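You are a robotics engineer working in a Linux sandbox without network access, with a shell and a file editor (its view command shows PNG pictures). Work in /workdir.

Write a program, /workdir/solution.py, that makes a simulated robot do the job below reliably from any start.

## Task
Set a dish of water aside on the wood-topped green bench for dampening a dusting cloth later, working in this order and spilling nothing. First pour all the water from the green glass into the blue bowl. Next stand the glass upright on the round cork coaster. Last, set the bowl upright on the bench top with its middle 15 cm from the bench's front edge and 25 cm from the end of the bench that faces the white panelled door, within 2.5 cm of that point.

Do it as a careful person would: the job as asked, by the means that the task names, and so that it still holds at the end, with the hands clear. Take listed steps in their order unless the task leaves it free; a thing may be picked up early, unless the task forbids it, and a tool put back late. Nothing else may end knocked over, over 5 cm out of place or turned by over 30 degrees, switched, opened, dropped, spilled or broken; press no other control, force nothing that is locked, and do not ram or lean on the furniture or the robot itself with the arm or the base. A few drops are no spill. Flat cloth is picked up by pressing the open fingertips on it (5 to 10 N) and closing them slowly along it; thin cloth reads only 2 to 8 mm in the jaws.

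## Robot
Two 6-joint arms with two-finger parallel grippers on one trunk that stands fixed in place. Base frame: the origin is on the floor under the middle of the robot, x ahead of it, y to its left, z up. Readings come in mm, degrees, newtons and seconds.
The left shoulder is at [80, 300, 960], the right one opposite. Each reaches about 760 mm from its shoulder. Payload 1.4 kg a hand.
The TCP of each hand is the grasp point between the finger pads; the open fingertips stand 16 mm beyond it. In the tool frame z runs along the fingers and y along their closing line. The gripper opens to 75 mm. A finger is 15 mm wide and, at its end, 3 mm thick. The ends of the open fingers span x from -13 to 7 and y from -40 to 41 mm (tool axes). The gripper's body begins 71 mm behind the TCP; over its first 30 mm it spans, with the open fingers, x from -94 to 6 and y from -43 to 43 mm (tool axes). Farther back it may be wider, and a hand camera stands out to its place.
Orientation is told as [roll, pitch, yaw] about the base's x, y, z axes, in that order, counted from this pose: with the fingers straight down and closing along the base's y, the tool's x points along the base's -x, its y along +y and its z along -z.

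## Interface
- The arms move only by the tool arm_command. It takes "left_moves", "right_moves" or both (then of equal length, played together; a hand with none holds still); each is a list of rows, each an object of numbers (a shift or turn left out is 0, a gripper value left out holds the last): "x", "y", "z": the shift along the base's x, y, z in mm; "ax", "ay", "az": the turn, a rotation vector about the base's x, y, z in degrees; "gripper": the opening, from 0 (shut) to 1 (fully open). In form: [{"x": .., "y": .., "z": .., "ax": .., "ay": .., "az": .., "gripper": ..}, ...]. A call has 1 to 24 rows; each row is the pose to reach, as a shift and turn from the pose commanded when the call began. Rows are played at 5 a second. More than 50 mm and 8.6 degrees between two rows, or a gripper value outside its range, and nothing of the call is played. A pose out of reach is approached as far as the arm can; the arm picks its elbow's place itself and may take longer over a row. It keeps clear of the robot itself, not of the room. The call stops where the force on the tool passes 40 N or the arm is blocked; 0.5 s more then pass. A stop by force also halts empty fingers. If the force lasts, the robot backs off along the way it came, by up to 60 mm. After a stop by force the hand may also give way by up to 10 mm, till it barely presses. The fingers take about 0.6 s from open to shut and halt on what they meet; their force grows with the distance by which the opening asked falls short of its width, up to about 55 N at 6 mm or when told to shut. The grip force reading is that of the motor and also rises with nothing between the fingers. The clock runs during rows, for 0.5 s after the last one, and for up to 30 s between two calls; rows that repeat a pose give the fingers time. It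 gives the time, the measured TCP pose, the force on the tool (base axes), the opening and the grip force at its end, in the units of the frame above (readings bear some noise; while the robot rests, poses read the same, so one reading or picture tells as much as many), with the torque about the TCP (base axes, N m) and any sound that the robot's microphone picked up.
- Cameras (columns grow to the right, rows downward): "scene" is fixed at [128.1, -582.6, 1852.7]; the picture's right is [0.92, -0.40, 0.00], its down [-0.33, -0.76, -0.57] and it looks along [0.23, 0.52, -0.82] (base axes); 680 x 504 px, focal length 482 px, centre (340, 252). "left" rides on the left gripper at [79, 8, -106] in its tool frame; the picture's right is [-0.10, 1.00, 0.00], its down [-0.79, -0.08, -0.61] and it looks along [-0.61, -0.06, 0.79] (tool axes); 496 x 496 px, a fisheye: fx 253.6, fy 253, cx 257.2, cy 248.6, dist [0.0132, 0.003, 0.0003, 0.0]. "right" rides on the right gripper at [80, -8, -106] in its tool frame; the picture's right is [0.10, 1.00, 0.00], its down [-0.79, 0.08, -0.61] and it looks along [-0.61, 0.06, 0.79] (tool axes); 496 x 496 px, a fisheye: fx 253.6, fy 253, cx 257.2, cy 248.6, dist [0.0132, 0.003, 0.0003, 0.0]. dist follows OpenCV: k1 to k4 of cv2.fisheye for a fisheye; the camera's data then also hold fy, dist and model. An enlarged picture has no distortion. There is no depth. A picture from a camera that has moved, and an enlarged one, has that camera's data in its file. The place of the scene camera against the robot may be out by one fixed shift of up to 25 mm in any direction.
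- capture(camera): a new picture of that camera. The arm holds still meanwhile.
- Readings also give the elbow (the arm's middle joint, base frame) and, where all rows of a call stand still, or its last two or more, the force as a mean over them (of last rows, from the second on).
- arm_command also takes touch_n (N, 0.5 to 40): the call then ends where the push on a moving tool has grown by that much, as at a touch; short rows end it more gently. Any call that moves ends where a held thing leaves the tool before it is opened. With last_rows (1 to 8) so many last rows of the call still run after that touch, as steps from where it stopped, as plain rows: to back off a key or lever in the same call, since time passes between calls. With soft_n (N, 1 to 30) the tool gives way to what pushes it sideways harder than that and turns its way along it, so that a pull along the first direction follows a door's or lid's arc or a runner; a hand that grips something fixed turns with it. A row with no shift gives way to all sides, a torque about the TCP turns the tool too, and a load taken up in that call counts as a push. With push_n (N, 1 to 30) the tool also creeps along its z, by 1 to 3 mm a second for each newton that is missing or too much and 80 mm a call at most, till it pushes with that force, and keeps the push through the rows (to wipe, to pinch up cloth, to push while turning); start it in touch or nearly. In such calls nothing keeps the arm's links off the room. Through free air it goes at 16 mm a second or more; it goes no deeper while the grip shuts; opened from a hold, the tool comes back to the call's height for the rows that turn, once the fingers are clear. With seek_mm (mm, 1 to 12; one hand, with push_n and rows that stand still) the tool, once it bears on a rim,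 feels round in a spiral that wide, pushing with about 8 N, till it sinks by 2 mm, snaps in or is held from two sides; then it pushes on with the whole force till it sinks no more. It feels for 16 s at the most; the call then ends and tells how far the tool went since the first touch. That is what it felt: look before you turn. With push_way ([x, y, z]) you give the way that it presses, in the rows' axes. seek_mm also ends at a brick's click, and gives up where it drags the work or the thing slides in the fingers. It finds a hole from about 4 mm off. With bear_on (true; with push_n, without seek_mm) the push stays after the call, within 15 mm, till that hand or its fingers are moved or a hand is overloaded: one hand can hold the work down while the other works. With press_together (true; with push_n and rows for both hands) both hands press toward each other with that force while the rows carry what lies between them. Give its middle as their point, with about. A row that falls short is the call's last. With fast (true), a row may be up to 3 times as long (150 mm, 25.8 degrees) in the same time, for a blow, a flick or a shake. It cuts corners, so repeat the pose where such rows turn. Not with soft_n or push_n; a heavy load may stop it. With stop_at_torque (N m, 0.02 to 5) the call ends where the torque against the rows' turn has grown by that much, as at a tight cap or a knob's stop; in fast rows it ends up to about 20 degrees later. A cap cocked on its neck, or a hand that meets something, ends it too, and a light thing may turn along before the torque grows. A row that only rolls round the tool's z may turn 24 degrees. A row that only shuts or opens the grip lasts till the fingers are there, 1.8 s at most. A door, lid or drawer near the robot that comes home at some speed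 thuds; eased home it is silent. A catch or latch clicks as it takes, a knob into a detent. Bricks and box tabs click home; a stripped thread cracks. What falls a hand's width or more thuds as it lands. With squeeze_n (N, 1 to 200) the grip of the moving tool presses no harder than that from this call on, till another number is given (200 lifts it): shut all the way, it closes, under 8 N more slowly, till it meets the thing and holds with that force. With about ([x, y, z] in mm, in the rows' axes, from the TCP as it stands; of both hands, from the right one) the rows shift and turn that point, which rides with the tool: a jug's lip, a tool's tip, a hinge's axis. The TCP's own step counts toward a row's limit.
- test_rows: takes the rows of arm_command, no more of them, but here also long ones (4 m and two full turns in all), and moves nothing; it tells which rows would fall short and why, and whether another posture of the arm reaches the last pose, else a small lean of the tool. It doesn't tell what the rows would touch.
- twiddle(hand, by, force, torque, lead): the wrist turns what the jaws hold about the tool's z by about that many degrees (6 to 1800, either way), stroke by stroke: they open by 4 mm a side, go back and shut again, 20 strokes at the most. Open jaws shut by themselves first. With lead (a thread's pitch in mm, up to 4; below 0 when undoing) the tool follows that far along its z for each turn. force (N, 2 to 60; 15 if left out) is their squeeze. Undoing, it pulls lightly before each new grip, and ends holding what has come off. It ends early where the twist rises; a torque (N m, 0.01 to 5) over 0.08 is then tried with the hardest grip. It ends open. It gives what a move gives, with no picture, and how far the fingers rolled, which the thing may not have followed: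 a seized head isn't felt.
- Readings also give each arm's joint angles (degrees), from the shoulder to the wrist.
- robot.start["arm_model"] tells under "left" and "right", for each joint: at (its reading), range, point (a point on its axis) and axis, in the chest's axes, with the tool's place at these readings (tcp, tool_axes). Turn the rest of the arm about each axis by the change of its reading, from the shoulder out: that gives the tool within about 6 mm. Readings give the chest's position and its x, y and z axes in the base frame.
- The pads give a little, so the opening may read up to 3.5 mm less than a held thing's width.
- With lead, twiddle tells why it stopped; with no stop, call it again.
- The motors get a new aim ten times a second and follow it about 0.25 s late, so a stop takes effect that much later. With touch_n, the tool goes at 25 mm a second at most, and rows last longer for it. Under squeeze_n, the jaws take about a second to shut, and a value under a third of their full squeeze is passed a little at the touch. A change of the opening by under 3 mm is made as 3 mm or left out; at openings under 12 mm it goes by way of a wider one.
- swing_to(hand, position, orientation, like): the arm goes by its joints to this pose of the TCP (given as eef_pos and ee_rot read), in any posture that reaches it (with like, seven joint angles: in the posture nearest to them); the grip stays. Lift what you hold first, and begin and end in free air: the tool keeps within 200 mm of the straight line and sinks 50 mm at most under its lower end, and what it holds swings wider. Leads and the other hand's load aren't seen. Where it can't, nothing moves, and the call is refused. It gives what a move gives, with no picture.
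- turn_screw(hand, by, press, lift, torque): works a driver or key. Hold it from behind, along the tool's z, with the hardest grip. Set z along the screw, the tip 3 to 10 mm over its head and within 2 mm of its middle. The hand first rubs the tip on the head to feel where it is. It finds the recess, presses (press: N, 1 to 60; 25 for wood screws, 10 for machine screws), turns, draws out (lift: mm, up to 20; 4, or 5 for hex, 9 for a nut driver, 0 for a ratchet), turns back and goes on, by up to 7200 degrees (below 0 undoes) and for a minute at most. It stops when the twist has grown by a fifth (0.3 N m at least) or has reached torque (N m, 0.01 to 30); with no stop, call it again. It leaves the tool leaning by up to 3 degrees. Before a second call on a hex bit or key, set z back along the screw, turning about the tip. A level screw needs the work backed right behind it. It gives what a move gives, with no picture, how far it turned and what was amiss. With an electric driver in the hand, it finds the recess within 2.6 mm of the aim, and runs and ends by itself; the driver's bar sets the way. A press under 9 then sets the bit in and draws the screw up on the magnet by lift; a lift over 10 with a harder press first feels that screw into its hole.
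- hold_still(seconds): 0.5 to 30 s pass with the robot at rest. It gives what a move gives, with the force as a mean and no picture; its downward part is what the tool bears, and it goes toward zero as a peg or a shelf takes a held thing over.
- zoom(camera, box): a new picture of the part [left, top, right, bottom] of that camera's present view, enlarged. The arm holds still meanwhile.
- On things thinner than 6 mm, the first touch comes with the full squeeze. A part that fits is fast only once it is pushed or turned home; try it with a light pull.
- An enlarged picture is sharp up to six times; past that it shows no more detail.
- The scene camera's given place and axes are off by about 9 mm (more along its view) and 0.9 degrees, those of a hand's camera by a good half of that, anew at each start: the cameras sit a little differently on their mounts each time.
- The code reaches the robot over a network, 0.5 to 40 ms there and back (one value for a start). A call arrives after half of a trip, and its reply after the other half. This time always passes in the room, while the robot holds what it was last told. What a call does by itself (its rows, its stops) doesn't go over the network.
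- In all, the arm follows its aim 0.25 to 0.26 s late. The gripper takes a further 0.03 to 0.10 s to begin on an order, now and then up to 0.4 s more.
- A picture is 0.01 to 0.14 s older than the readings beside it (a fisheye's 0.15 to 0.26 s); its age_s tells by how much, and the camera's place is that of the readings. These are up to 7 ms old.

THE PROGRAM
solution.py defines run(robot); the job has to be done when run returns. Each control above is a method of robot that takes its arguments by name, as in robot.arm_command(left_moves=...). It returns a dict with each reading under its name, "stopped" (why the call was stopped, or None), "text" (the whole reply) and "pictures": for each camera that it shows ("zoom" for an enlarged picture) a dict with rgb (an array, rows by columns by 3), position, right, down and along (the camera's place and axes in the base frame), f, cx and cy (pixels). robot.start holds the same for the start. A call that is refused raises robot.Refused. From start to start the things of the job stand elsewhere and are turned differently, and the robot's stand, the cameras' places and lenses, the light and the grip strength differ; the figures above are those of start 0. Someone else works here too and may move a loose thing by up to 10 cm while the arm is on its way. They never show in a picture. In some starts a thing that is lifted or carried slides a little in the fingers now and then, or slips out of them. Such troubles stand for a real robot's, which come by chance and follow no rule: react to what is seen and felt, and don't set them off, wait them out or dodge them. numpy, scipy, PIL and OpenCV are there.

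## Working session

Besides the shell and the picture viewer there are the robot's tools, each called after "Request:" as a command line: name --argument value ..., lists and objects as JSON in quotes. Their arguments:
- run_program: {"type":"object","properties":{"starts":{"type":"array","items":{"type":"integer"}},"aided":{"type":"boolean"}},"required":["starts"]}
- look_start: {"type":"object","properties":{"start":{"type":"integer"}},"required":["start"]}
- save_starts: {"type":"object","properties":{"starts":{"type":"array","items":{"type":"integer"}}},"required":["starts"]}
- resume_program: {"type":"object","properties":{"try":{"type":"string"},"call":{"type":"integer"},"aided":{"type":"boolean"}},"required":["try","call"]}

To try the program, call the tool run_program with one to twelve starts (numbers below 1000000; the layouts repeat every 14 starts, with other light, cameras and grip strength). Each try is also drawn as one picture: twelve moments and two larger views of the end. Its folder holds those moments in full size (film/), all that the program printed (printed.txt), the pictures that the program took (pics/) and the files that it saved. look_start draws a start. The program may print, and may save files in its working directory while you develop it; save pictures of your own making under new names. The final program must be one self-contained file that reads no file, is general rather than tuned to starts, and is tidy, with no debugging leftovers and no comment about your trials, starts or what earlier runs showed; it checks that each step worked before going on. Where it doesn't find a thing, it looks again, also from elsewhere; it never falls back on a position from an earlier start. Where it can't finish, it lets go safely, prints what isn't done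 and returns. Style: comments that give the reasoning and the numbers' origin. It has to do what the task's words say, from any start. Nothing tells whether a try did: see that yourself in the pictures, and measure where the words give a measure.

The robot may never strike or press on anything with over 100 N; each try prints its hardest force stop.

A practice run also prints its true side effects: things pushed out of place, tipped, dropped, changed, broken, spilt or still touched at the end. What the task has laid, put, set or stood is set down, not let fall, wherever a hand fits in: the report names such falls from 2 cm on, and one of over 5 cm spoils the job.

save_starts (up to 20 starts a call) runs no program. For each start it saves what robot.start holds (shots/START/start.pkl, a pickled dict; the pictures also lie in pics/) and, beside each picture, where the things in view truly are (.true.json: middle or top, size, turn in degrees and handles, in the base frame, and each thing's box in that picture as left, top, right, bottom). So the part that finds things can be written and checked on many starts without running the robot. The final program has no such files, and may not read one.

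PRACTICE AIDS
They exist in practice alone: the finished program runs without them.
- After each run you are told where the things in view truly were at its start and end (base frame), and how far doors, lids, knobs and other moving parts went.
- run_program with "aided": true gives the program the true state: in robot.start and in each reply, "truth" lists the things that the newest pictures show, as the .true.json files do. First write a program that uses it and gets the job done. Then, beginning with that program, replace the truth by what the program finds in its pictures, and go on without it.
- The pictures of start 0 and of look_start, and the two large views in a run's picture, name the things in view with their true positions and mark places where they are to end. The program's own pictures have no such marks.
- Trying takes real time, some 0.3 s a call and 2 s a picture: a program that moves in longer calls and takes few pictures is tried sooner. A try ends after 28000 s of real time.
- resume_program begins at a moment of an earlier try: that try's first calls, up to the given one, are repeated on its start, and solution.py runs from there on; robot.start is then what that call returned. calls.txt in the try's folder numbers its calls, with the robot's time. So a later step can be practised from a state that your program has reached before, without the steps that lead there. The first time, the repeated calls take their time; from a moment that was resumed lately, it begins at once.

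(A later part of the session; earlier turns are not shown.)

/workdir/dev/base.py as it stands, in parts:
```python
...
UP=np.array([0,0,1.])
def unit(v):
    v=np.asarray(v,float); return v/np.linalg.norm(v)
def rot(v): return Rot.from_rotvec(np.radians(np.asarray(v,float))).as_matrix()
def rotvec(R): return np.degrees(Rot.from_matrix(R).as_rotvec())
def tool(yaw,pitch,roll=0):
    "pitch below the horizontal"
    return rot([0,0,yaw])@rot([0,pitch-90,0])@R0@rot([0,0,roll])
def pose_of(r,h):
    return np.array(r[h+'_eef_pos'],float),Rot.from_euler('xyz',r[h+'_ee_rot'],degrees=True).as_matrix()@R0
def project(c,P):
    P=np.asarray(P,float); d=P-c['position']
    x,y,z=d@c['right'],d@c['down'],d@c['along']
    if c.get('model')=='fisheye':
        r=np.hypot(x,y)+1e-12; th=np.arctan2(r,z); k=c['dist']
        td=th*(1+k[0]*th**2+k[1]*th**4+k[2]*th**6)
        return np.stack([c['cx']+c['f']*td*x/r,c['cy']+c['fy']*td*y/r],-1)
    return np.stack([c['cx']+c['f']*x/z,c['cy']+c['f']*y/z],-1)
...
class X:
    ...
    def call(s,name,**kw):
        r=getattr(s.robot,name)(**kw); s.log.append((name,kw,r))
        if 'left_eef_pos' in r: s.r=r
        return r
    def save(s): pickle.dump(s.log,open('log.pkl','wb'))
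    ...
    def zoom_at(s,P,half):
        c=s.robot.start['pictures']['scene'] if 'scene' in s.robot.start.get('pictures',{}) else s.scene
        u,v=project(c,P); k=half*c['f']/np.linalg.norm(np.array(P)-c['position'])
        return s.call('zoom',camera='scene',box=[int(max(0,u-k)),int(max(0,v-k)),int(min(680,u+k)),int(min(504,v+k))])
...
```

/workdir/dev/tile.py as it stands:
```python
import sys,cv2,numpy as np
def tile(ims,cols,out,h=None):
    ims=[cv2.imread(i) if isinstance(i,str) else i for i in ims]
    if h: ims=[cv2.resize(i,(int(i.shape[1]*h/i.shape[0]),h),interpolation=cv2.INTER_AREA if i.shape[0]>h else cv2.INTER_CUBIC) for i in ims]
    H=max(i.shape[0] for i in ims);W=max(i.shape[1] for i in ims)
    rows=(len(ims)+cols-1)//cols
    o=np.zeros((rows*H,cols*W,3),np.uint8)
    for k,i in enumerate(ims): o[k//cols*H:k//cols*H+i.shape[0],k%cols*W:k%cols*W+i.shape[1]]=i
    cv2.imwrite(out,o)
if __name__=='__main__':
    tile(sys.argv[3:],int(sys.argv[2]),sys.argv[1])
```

View /workdir/tmp/a.png

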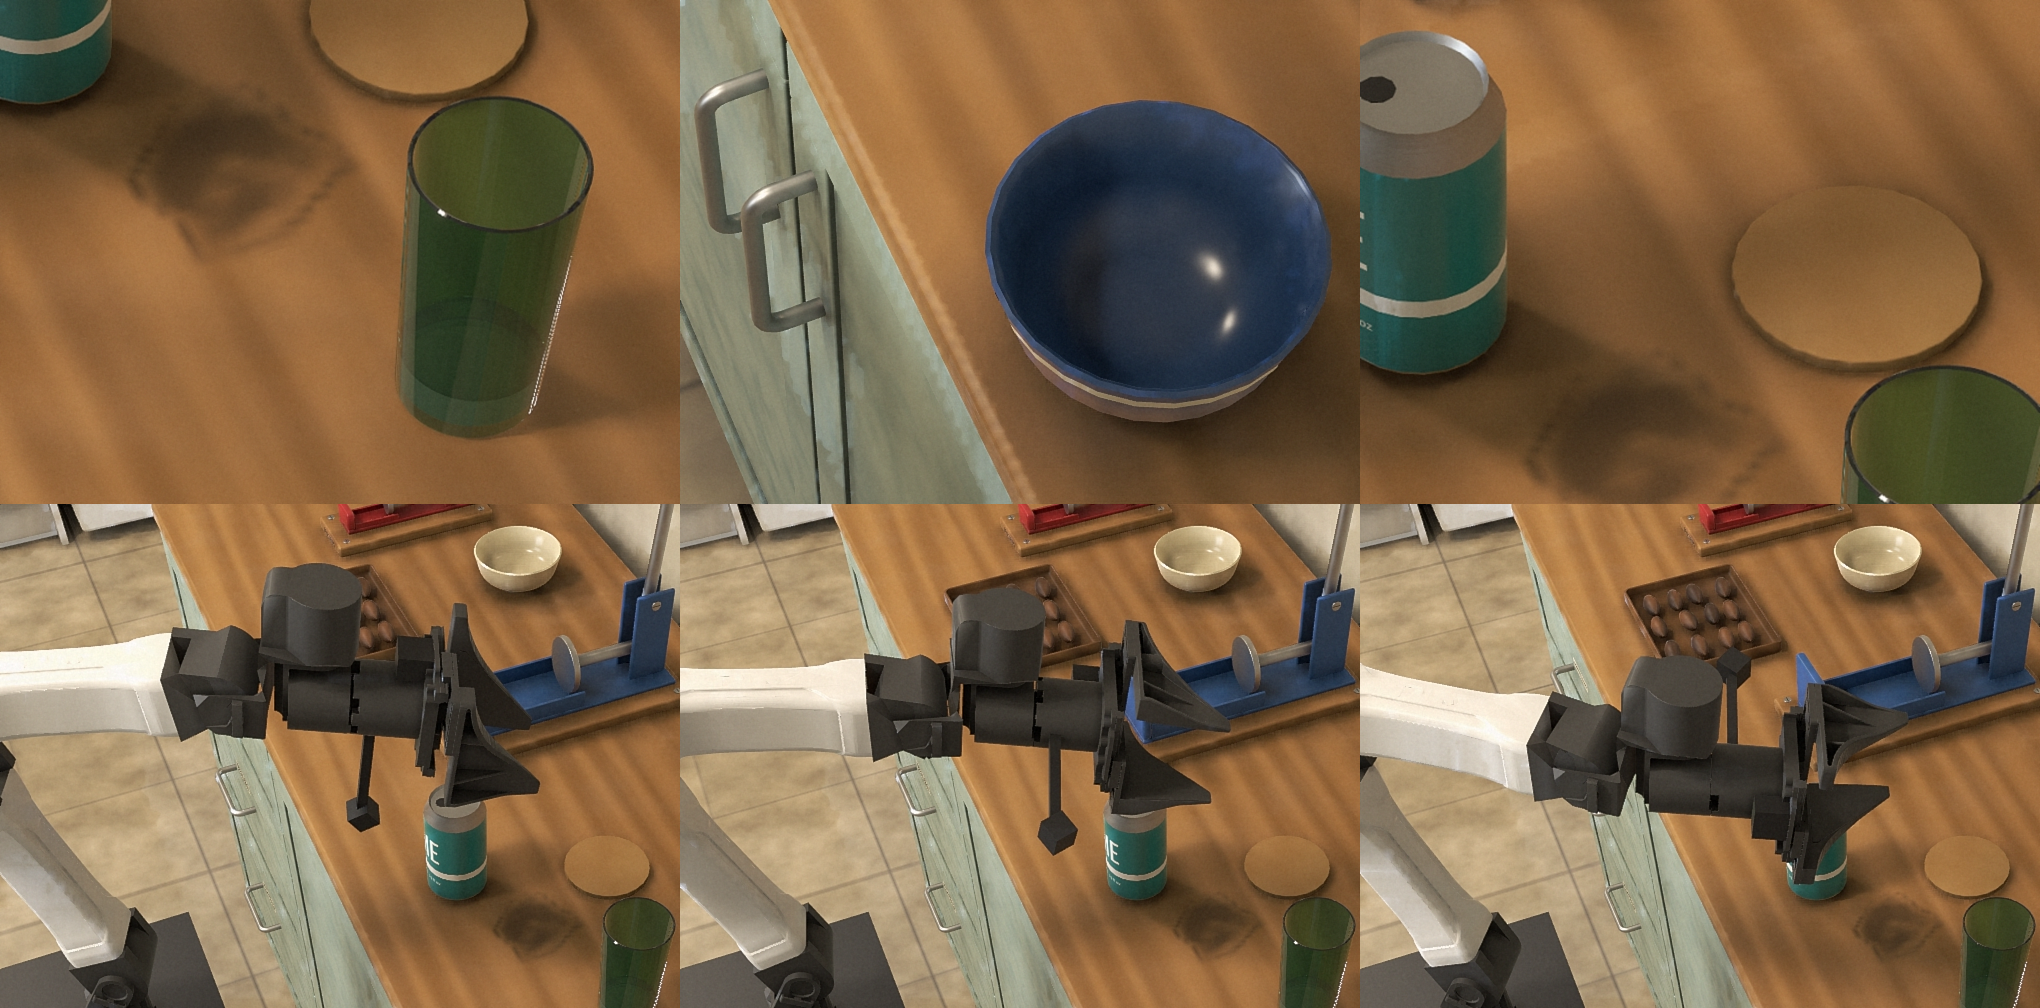

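```bash
cd /workdir/dev; cat > kin.py <<'E'
def fk_model(m,q):
    R=np.eye(3); t=np.zeros(3); pts=[]
    for i in range(7):
        a=np.array(m['axis'][i]); p=np.array(m['point'][i])
        pts.append(R@p+t)
        if not a.any(): continue
        Ri=rot(unit(a)*(q[i]-m['at'][i])); t=R@(p-Ri@p)+t; R=R@Ri
    return R@m['tcp']+t+[0,0,960],R@np.array(m['tool_axes']).T,np.array(pts)+[0,0,960]
E
cat > t1.py <<'E'
exec(open('base.py').read());exec(open('kin.py').read())
log=pickle.load(open('../runs/003_start0/log.pkl','rb'))
m=log[0][2]['arm_model']
np.set_printoptions(precision=2)
for n,kw,r in log:
    if 'left_eef_pos' in r and n=='arm_command':
        p,R,pts=fk_model(m['left'],r['left_joint angles']); p1,R1=pose_of(r,'left')
        print(p-p1,rotvec(R@R1.T))
for i in (0,1,3,8):
  m=pickle.load(open(f'../shots/{i}/start.pkl','rb'))['arm_model']
  for h in ('left','right'):
    p,R,pts=fk_model(m[h],[0,0,0,90,0,90,0]); print(h,p,pts.ravel(),rotvec(R@tool(0,0).T))
print([ (n,list(r.keys())) for n,kw,r in log if n=='capture'][0])
print([r['text'] for n,kw,r in log if n=='capture'][0])
E
python3 t1.py
```

```text
[ 0.16  0.11 -0.04] [-0. -0.  0.]
[ 0.12  0.06 -0.34] [ 0.01 -0.    0.06]
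[-0.26 -0.18  0.13] [ 0.02 -0.01  0.01]
[ 0.28  0.32 -0.42] [0.07 0.08 0.05]
[ 0.04 -0.25 -0.15] [-0.03  0.04 -0.02]
[-0.03  0.05  0.59] [-0.01 -0.1  -0.03]
[0.32 0.1  0.31] [-0.02 -0.09 -0.02]
[0.42 0.18 0.21] [ 0.01  0.01 -0.02]
[0.42 0.18 0.21] [ 0.01  0.01 -0.02]
[0.32 0.18 0.11] [ 0.01  0.01 -0.02]
left [ 565.37  300.03 1240.01] [  60.    300.    919.1    80.    299.99  960.     80.    299.99  960.     80.05  300.   1223.96  325.03  299.96 1284.04  399.11  300.05 1323.49  434.34  299.99 1284.02] [-0. -0. -0.]
right [ 565.29 -299.93 1240.01] [  60.   -300.    919.1    80.04 -299.95  960.     80.04 -299.95  960.     80.04 -299.98 1223.97  324.99 -299.97 1283.98  398.96 -300.01 1323.54  434.29 -299.95 1284.01] [-0.   -0.    0.01]
left [ 565.26  299.99 1240.09] [  60.    300.    919.1    80.    299.94  960.     80.    299.94  960.     79.98  299.95 1223.99  324.96  300.02 1284.07  399.03  300.   1323.55  434.26  300.03 1284.1 ] [ 0.   -0.01  0.  ]
right [ 565.3  -299.99 1239.99] [  60.   -300.    919.1    80.   -300.01  960.     80.   -300.01  960.     80.04 -299.95 1224.04  324.98 -300.01 1283.97  398.97 -300.02 1323.46  434.28 -299.96 1283.95] [-0.01  0.01  0.  ]
left [ 565.32  300.02 1240.03] [  60.    300.    919.1    80.02  300.    960.     80.02  300.    960.     79.98  299.95 1223.95  324.99  299.96 1283.99  398.98  300.   1323.48  434.29  300.05 1283.95] [ 0. -0.  0.]
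right [ 565.33 -299.99 1240.01] [  60.   -300.    919.1    80.   -300.01  960.     80.   -300.01  960.     79.96 -299.96 1223.95  324.94 -299.94 1284.04  398.95 -299.96 1323.55  434.24 -300.   1284.06] [-0.  0. -0.]
left [ 565.32  300.1  1240.05] [  60.    300.    919.1    80.04  300.01  960.     80.04  300.01  960.     80.01  299.99 1224.    324.99  299.99 1284.01  399.04  300.03 1323.54  434.29  300.05 1283.99] [-0.   -0.01  0.01]
right [ 565.29 -300.04 1240.05] [  60.   -300.    919.1    80.04 -299.96  960.     80.04 -299.96  960.     80.05 -299.99 1223.96  325.   -299.95 1283.97  398.99 -300.05 1323.52  434.25 -300.02 1284.01] [-0.   -0.01 -0.  ]
('capture', ['stopped', 'text', 'taken', 'truth', 'pictures'])
taken
```

```bash
cd /workdir/dev; cat > kin.py <<'E'
SIDE={'left':1,'right':-1}
L1,L2,BEND=264.,math.hypot(245,60),math.degrees(math.atan2(60,245))
LO=np.array([-140,-88,14,-88,-88,-118.]);HI=np.array([140,118,175,88,88,118.])
def ik(h,p,R):
    "yaw, shoulder, elbow, wrist pitch, wrist side, roll"
    z=R[:,2]; W=p-166.3*z-44*R[:,0]
    dx,dy=W[0]-60,W[1]-300*SIDE[h]
    psi=math.atan2(dy,dx); c,s=math.cos(psi),math.sin(psi)
    side=math.asin(np.clip(-s*z[0]+c*z[1],-1,1)); P=math.atan2(-z[2],c*z[0]+s*z[1])
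    r=math.hypot(dx,dy)-74*math.cos(P)-20; u=W[2]+74*math.sin(P)-960
    D=math.hypot(r,u)
    if not abs(L1-L2)<D<L1+L2: return None
    q2=90-math.degrees(math.atan2(u,r)+math.acos((L1*L1+D*D-L2*L2)/(2*L1*D)))
    q3=180+BEND-math.degrees(math.acos((L1*L1+L2*L2-D*D)/(2*L1*L2)))
    x0=np.array([-math.sin(P)*c,-math.sin(P)*s,-math.cos(P)])
    roll=math.degrees(math.atan2(-x0@R[:,1],x0@R[:,0]))
    return np.array([math.degrees(psi),q2,q3,math.degrees(P)-q2-q3+90,math.degrees(side),roll])
def fk(h,q):
    Z=rot([0,0,q[0]]); S=np.array([60,300*SIDE[h],960.])+Z@[20,0,0]
    E=S+Z@rot([0,q[1],0])@[0,0,L1]; J=E+Z@rot([0,q[1]+q[2]-90,0])@[245,0,60]
    A=Z@rot([0,q[1]+q[2]+q[3]-90,0]); W=J+A@[74,0,0]
    R=A@rot([0,0,q[4]])@tool(0,0)@rot([0,0,q[5]])
    return W+R@[44,0,166.3],R
def ok(q,m=0): return q is not None and (q>=LO+m).all() and (q<=HI-m).all()
def jgo(x,h,p,R,grip=None,hold=0,say=True,**kw):
    p=np.asarray(p,float)
    p0,Ra=pose_of(x.r,h); qa=ik(h,p0,Ra); qb=ik(h,p,R)
    assert ok(qb),(qb,p)
    n=1
    while True:
        P=[fk(h,qa+(qb-qa)*i/n) for i in range(n+1)]
        if all(np.linalg.norm(a[0]-b[0])<40 and np.linalg.norm(rotvec(b[1]@a[1].T))<8 for a,b in zip(P,P[1:])): break
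        n+=1
    k=0
    while k<n:
        m=min(20,n-k); rows=[]
        for i in list(range(k+1,k+m+1))+[k+m]*hold:
            row=dict(zip(('x','y','z','ax','ay','az'),map(float,np.r_[P[i][0]-P[k][0],rotvec(P[i][1]@P[k][1].T)])))
            if grip is not None: row['gripper']=grip
            rows.append(row)
        r=x.call('arm_command',**{h+'_moves':rows},**kw); k+=m
        if r['stopped']: print('STOP',r['stopped']); break
    p1,R1=pose_of(x.r,h)
    if say: print(h,'t',r['time_s'],'to',p,'err',p1-p,rotvec(R1@R.T),'F',r[h+'_force'],[l for l in r['text'].split('\n') if 'reach' in l])
    return r
def aim(h,cam,target,roll=0):
    "tool pose whose camera stands at cam and sees target 25 degrees above its axis"
    d=unit(np.array(target,float)-cam); R=tool(math.degrees(math.atan2(d[1],d[0])),-math.degrees(math.asin(d[2]))+8,roll)
    return np.array(cam)-R@[79,8*SIDE[h],-106],R
E
cat > t1.py <<'E'
exec(open('base.py').read());exec(open('kin.py').read())
log=pickle.load(open('../runs/003_start0/log.pkl','rb'))
for n,kw,r in log[5:16]:
    if n=='arm_command':
        p,R=pose_of(r,'left'); q=ik('left',p,R); a,b=fk('left',q); print(q,r['left_joint angles'],a-p,rotvec(b@R.T))
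c=log[0][2]['pictures']['scene']
p=np.array([450,120,1230.]); v=unit(p-c['position'])
z=unit(np.cross(v,UP)); 
for name,R in dict(side=np.c_[np.cross(v,z),v,z],side2=np.c_[np.cross(-v,z),-v,z],top=np.c_[v,np.cross(z,v),z]).items(): print(name,ik('left',p,R))
for cam,t in [((250,300,1200),(500,100,900)),((250,200,1150),(500,0,900)),((300,100,1200),(500,100,900)),((300,200,1060),(541,76,930)),((250,-300,1200),(450,-300,900))]:
    h='left' if cam[1]>0 else 'right'
    p,R=aim(h,cam,t); print(p,ik(h,p,R))
E
python3 t1.py
```

```text
[-0.3  4.9 87.4 87.7 -0.4  0.3] [0.3, 4.9, 0.0, 87.4, 87.7, 89.6, -0.3] [0. 0. 0.] [ 0.  0. -0.]
[-21.6 -16.1 103.   13.2   1.5  -0.7] [21.6, -16.1, 0.0, 103.1, 13.1, 91.6, 0.7] [ 0.  0. -0.] [ 0.  0. -0.]
[-21.6 -16.2 103.2  13.    1.5  -0.1] [21.7, -16.2, 0.0, 103.2, 13.0, 91.6, 0.1] [-0. -0.  0.] [ 0.  0. -0.]
[-12.1 -18.3 115.4   3.5  -7.7 -88. ] [12.0, -18.3, 0.0, 115.4, 3.6, 82.3, 87.9] [-0.  0.  0.] [0. 0. 0.]
[-21.2 -16.9 103.7  13.1   0.7  -0.9] [21.2, -16.9, 0.0, 103.7, 13.1, 90.7, 0.9] [0. 0. 0.] [ 0.  0. -0.]
[-31.3 -17.8 114.6   3.8  11.1  88. ] [31.3, -17.9, 0.0, 114.6, 3.7, 101.1, -88.0] [-0.  0.  0.] [ 0.  0. -0.]
[-22.3 -16.2 103.4  13.    2.9   0.2] [22.3, -16.2, 0.0, 103.4, 12.9, 92.8, -0.2] [0. 0. 0.] [ 0.  0. -0.]
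side [-18.9 -16.8 108.8  -2.   -5.7 -38.9]
side2 [-30.9 -17.9 125.2 -17.3   6.2 141.1]
top [-32.3 -16.9 110.4  -3.5   7.7  51.1]
[ 345.   213.8 1167. ] [-10.4  -4.9  68.9  80.7 -17.3  22.7]
[ 346.9  112.3 1128.7] [-31.4  -8.3  86.   58.6  -5.    5.2]
[ 417.1   92.  1138.7] None
[ 413.7  132.5 1067.1] [-24.6 -12.2 111.7  24.2  -2.2   1.5]
[ 367.1 -292.  1138.7] [ 1.7  4.5 62.4 87.4 -0.7  1.5]
```

```bash
cd /workdir/dev; sed -i 's/-math.degrees(math.asin(d\[2\]))+8,roll/-math.degrees(math.asin(d[2]))+lift,roll/; s/def aim(h,cam,target,roll=0)/def aim(h,cam,target,roll=0,lift=5)/' kin.py
cat > e2.py <<'E'
def run(robot):
    x=X(robot)
    try:
        c=robot.start['pictures']['scene']
        p=np.array([450,120,1230.]); v=unit(p-c['position']); z=unit(np.cross(v,UP))
        jgo(x,'left',[330,250,1200],tool(-10,45))
        for R in (np.c_[np.cross(v,z),v,z],np.c_[v,np.cross(z,v),z]):
            jgo(x,'left',p,R)
            x.zoom_at(p-100*z-10*R[:,0],140)
            x.zoom_at(p-40*z-20*R[:,0],75)
        jgo(x,'left',p,R,grip=0,hold=4)
        x.zoom_at(p-40*z-20*R[:,0],75)
        x.call('capture',camera='left')
        jgo(x,'left',p,R,grip=1,hold=4)
        for cam,t in [((230,300,1200),(520,100,900)),((250,200,1150),(500,0,900)),((260,100,1150),(550,120,900)),((260,200,1060),(541,76,930)),((240,130,1010),(541,76,950))]:
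            jgo(x,'left',*aim('left',cam,t))
            x.call('capture',camera='left')
        jgo(x,'left',[330,300,1200],tool(0,45))
        for cam,t in [((200,-380,1200),(480,-330,900)),((200,-280,1150),(450,-130,900))]:
            jgo(x,'right',*aim('right',cam,t))
            x.call('capture',camera='right')
        x.call('capture',camera='scene')
    finally:
        x.save()
E
cat base.py kin.py e2.py > ../solution.py
```

```text
(no output)
```

Request:
run_program --starts '[0]' --aided true

```text
start 0: the program ran to its end; ended at 24 s after 27 calls; force stops 0; side effects: none; picture: runs/004_start0/film.png
truly, at the start (base frame, mm): water glass middle [541.0, 76.0, 965.0], turned -130.0 degrees; stoneware bowl middle [403.0, -113.0, 931.0], turned -110.0 degrees; cork coaster middle [613.0, 265.0, 903.0], turned 46.0 degrees; utility bench top top [617.0, 380.0, 900.0], turned -90.0 degrees; empty can middle [450.0, 311.0, 961.0], turned -110.0 degrees
truly, at the end (base frame, mm): water glass middle [541.0, 76.0, 965.0], turned -130.0 degrees; stoneware bowl middle [403.0, -113.0, 931.0], turned -110.0 degrees; cork coaster middle [613.0, 265.0, 903.0], turned 46.0 degrees; utility bench top top [617.0, 380.0, 900.0], turned -90.0 degrees; empty can middle [450.0, 311.0, 961.0], turned -110.0 degrees
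left t 1.8 to [ 330.  250. 1200.] err [ 0.   0.4 -2.2] [ 0.3  1.2 -0.2] F [0.6, 1.6, -3.0] []
left t 4.0 to [ 450.  120. 1230.] err [2.6 0.9 1.4] [-0.2 -0.3  1. ] F [4.3, -1.5, 4.2] []
left t 7.1 to [ 450.  120. 1230.] err [-1.1 -1.1  0.8] [-0.3  0.6 -0.7] F [0.5, -0.2, -1.3] []
left t 8.7 to [ 450.  120. 1230.] err [-1.  -0.7 -0.3] [-0.   0.   0.1] F [2.3, -0.2, 1.7] []
left t 10.3 to [ 450.  120. 1230.] err [-0.3  0.6 -1.2] [ 0.3 -0.   0.3] F [-0.2, 0.0, -1.9] []
left t 12.9 to [ 333.   219.2 1180. ] err [-0.2  0.2  1.2] [ 0.3 -0.7 -0.3] F [1.2, -0.6, 1.7] []
left t 14.3 to [ 347.6  111.7 1135.5] err [-1.1  2.5  5.6] [-0.6 -0.   0. ] F [1.9, 1.7, 3.4] []
left t 16.1 to [ 390.8  101.  1129.3] err [ 0.8 -1.3 -5. ] [-0.3  0.4 -0.1] F [-2.8, 4.3, -4.5] []
left t 17.7 to [ 376.3  139.9 1080.1] err [ 0.2 -3.1  1.2] [0.2 0.3 0.8] F [2.1, -2.0, 3.5] []
left t 18.9 to [ 360.4  100.3 1056.5] err [ 0.1  1.7 -1.3] [ 0.6 -0.2 -0.6] F [0.6, 1.3, 0.2] []
left t 20.9 to [ 330.  300. 1200.] err [-0.2 -0.3 -3.1] [-0.2 -0.2  0.9] F [-2.3, -1.4, -6.1] []
right t 22.6 to [ 324.4 -349.7 1166.2] err [ 0.4 -0.6 -2.1] [-0.2  1.  -0.2] F [-1.3, 0.0, -2.9] []
right t 24.0 to [ 307.9 -205.9 1129.5] err [-0.3 -0.9  3.8] [ 0.4 -0.6  0.2] F [3.3, -0.3, 5.3] []
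```

```bash
cd /workdir/dev; cat > t2.py <<'E'
exec(open('base.py').read());exec(open('kin.py').read())
from tile import tile
log=pickle.load(open('../runs/004_start0/log.pkl','rb'))
ims=[];hs=[];k=0
for n,kw,r in log:
    if 'left_eef_pos' in r: p,R=pose_of(r,'left')
    if n=='zoom':
        c=r['pictures']['zoom']; im=(255*(c['rgb']/255.)**0.6).astype(np.uint8)[...,::-1].copy()
        ax=0 if k<2 else 1; k+=1
        off=np.zeros(3)
        if ax==1: off[0]=-30
        for a in range(-140,141,20):
            P=np.zeros((2,3));P[:,ax]=a;P[:,2]=[-300,40]; u=project(c,p+(P+off)@R.T).astype(int); cv2.line(im,tuple(u[0]),tuple(u[1]),(0,255,255) if a==0 else (255,255,0) if a%100==0 else (0,150,0),1)
        for a in range(-300,41,20):
            P=np.zeros((2,3));P[:,2]=a;P[:,ax]=[-140,140]; u=project(c,p+(P+off)@R.T).astype(int); cv2.line(im,tuple(u[0]),tuple(u[1]),(0,255,255) if a==0 else (255,255,0) if a%100==0 else (0,150,0),1)
        ims.append(im)
    if n=='capture' and kw['camera']!='scene': hs.append(r['pictures'][kw['camera']]['rgb'][...,::-1])
tile(ims,3,'../tmp/a.png');tile(hs,4,'../tmp/b.png')
E
python3 t2.py
```

```text
(no output)
```

View /workdir/tmp/a.png

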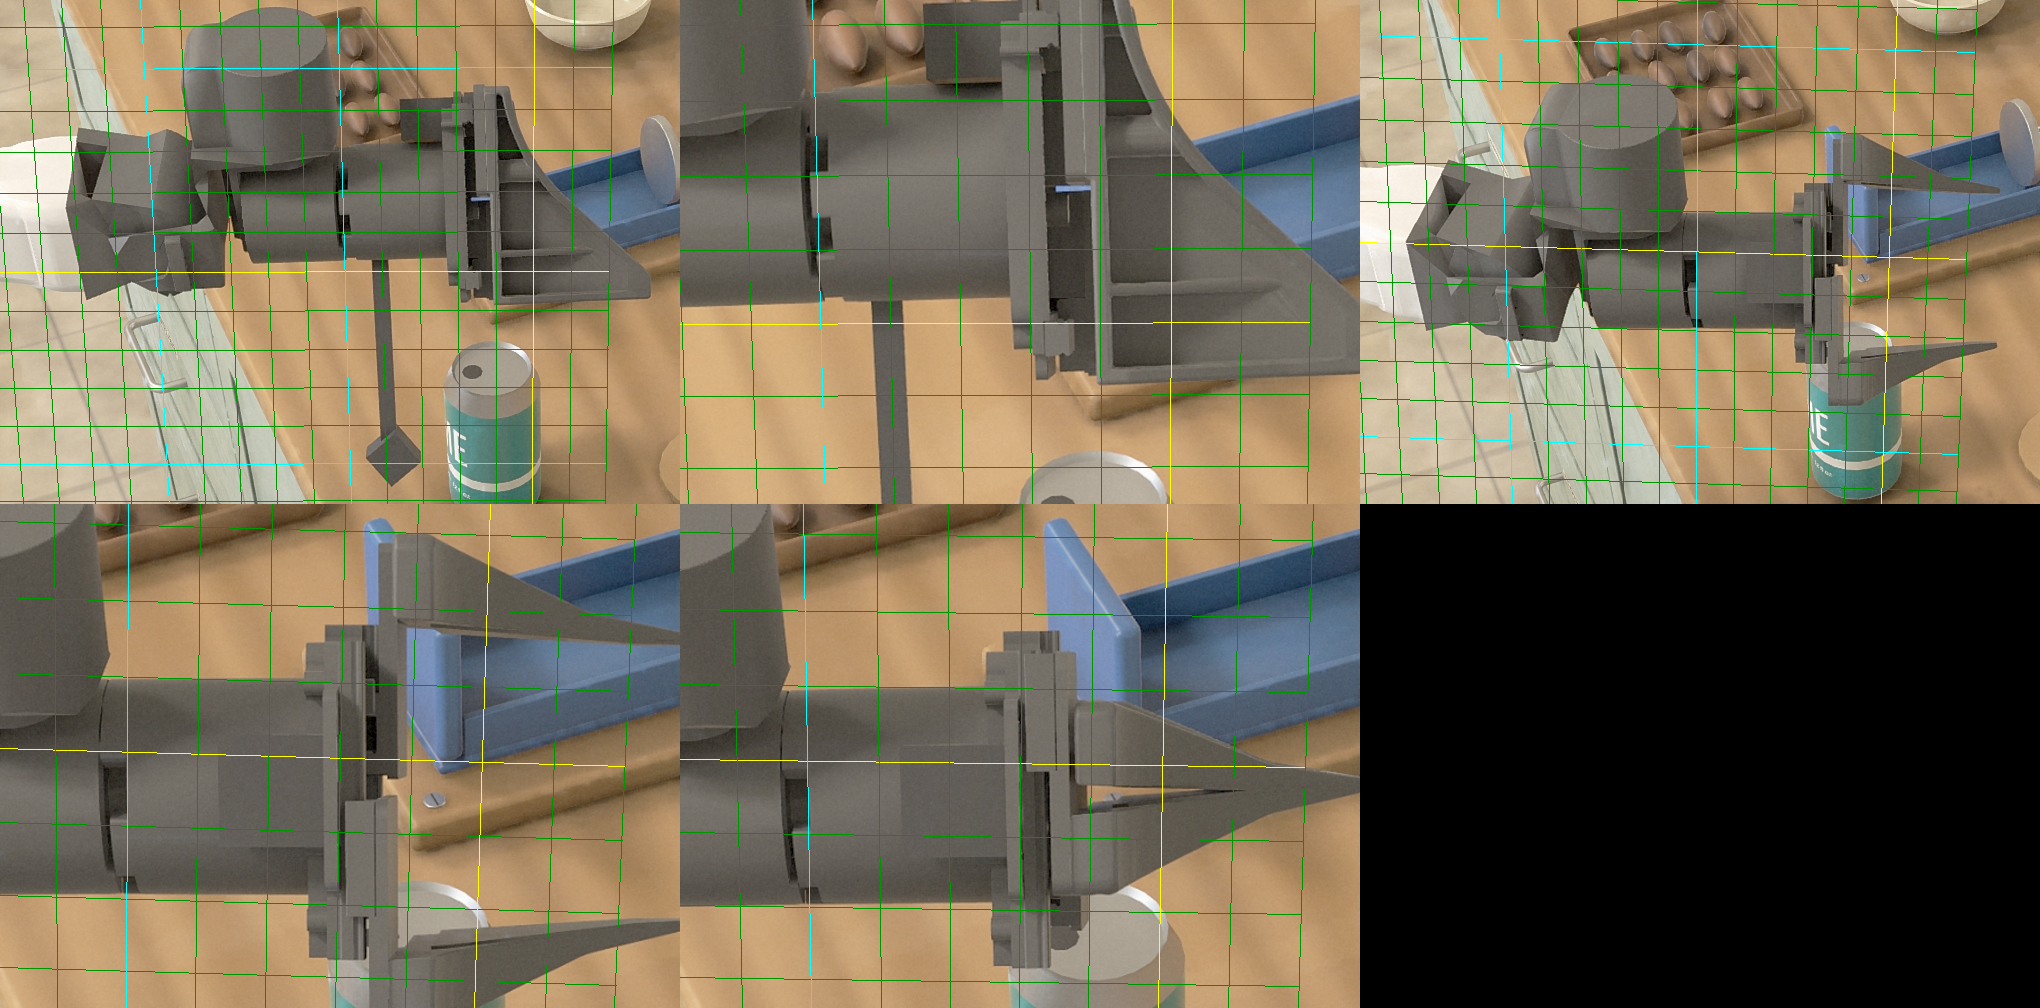

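View /workdir/tmp/b.png

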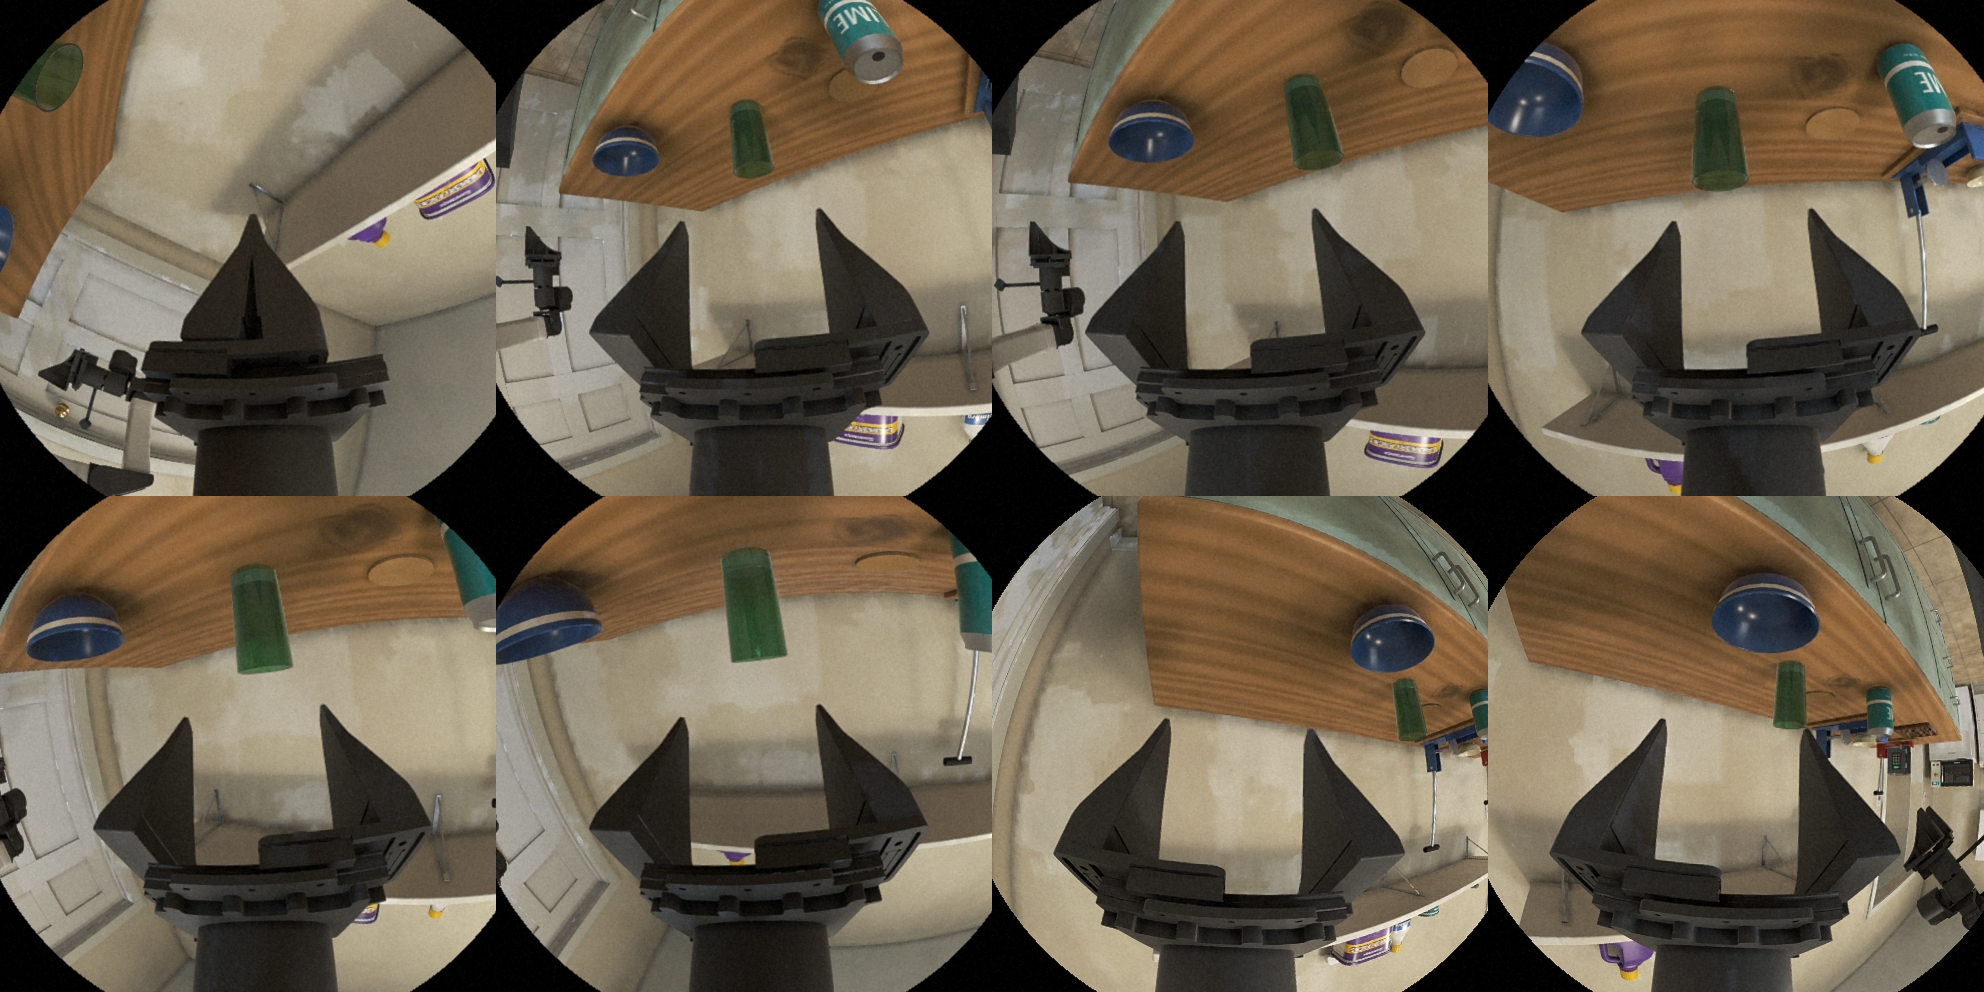

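```bash
cd /workdir/dev; cat > t3.py <<'E'
exec(open('base.py').read());exec(open('kin.py').read())
from tile import tile
log=pickle.load(open('../runs/004_start0/log.pkl','rb'))
ims=[]
pics=[r['pictures'][kw['camera']] for n,kw,r in log if n=='capture']
pics=[pics[2],pics[6],pics[-1]]+[pickle.load(open(f'../shots/{i}/start.pkl','rb'))['pictures']['scene'] for i in (2,9)]
for c in pics:
    im=cv2.GaussianBlur(c['rgb'].astype(np.float32),(0,0),0.8)+6
    a=np.log(im[...,1]/im[...,0]); b=np.log(im[...,2]/im[...,1])
    for f,lo,hi in((a,-0.55,0.3),(b,-0.8,0.6)):
        ims.append(cv2.applyColorMap(np.clip((f-lo)/(hi-lo)*255,0,255).astype(np.uint8),cv2.COLORMAP_TURBO))
tile(ims[0::2]+ims[1::2],5,'../tmp/a.png',h=300)
import json
for i in range(20):
    c=pickle.load(open(f'../shots/{i}/start.pkl','rb'))['pictures']['scene']
    im=c['rgb'].astype(np.float32)+4
    T={t['name']:t for t in json.load(open(f'../shots/{i}/pics/000_scene.true.json'))['things']}
    s=f'{i:2d}'
    for n in('water glass','stoneware bowl','cork coaster','empty can','wood'):
        b=T[n if n!='wood' else 'cork coaster'].get('box')
        if not b: s+=' | none'; continue
        u,v=(b[0]+b[2])//2,(b[1]+b[3])//2
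        if n=='wood': u=b[2]+8
        if n=='empty can': v+=8
        m=np.median(im[v-4:v+5,u-4:u+5].reshape(-1,3),0)
        s+=' | %s %3d %5.2f %5.2f'%(n[:7],m[1],np.log(m[1]/m[0]),np.log(m[2]/m[1]))
    print(s)
E
python3 t3.py
```

```text
 0 | water g  54  0.23 -0.69 | stonewa  45  0.17  0.24 | cork co  86 -0.32 -0.52 | empty c  59  0.52 -0.19 | wood  79 -0.35 -0.54
 1 | water g  60  0.22 -0.60 | stonewa  63  0.23  0.29 | cork co 111 -0.33 -0.49 | empty c  37 -0.10 -0.15 | wood  77 -0.33 -0.47
 2 | water g  54  0.35 -0.69 | stonewa  55  0.34  0.32 | cork co  93 -0.24 -0.46 | empty c  58  0.56 -0.15 | wood  78 -0.25 -0.46
 3 | water g  44  0.32 -0.53 | stonewa  54  0.30  0.35 | cork co 102 -0.27 -0.45 | empty c  79  0.61 -0.07 | wood  82 -0.31 -0.47
 4 | water g  63  0.19 -0.45 | stonewa  66  0.24  0.24 | cork co 103 -0.30 -0.51 | empty c 118  0.78 -0.06 | wood  97 -0.32 -0.50
 5 | water g  51  0.19 -0.64 | stonewa  51  0.15  0.23 | cork co 100 -0.37 -0.54 | empty c  31 -0.12 -0.26 | wood  83 -0.39 -0.55
 6 | water g  57  0.28 -0.71 | stonewa  40  0.19  0.18 | cork co 110 -0.29 -0.48 | empty c  58  0.66 -0.17 | wood  93 -0.30 -0.47
 7 | water g  74  0.01 -0.18 | stonewa  37  0.15  0.26 | cork co 117 -0.31 -0.43 | none | wood 101 -0.33 -0.40
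 8 | water g  49  0.11 -0.46 | stonewa  54  0.28  0.33 | cork co 104 -0.30 -0.44 | empty c  90  0.61 -0.05 | wood  74 -0.30 -0.45
 9 | water g  58 -0.02 -0.40 | stonewa  61  0.24  0.31 | cork co 120 -0.31 -0.47 | empty c  93 -0.14 -0.23 | wood 101 -0.33 -0.44
10 | water g  56  0.24 -0.59 | stonewa  58  0.25  0.33 | cork co 116 -0.30 -0.46 | empty c 132 -0.03 -0.05 | wood 104 -0.33 -0.45
11 | water g  54  0.18 -0.49 | stonewa  59  0.21  0.27 | cork co  95 -0.32 -0.49 | empty c  91  0.73 -0.04 | wood  86 -0.34 -0.54
12 | water g  57  0.09 -0.58 | stonewa  63  0.27  0.28 | cork co 112 -0.29 -0.50 | none | wood  99 -0.31 -0.50
13 | water g  71  0.01 -0.17 | stonewa  59  0.25  0.29 | cork co 110 -0.32 -0.48 | empty c  68 -0.07 -0.08 | wood  90 -0.35 -0.47
14 | water g  53  0.10 -0.67 | stonewa  42  0.21  0.25 | cork co  98 -0.31 -0.51 | empty c  93  0.46 -0.11 | wood  76 -0.30 -0.52
15 | water g  61  0.00 -0.22 | stonewa  48  0.26  0.33 | cork co  92 -0.28 -0.44 | empty c 189 -0.01 -0.03 | wood  46 -0.16 -0.25
16 | water g  76  0.01 -0.38 | stonewa  61  0.22  0.28 | cork co  98 -0.32 -0.49 | empty c 100 -0.11 -0.19 | wood  77 -0.33 -0.54
17 | water g  66  0.10 -0.28 | stonewa  70  0.28  0.36 | cork co 111 -0.27 -0.45 | empty c 104  0.58 -0.05 | wood  99 -0.31 -0.44
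18 | water g  54  0.10 -0.35 | stonewa  55  0.29  0.32 | cork co  87 -0.28 -0.46 | empty c  84 -0.06 -0.13 | wood  84 -0.29 -0.46
19 | water g  55  0.27 -0.57 | stonewa  58  0.21  0.35 | cork co 108 -0.31 -0.43 | empty c  35 -0.06 -0.09 | wood  87 -0.34 -0.44
```

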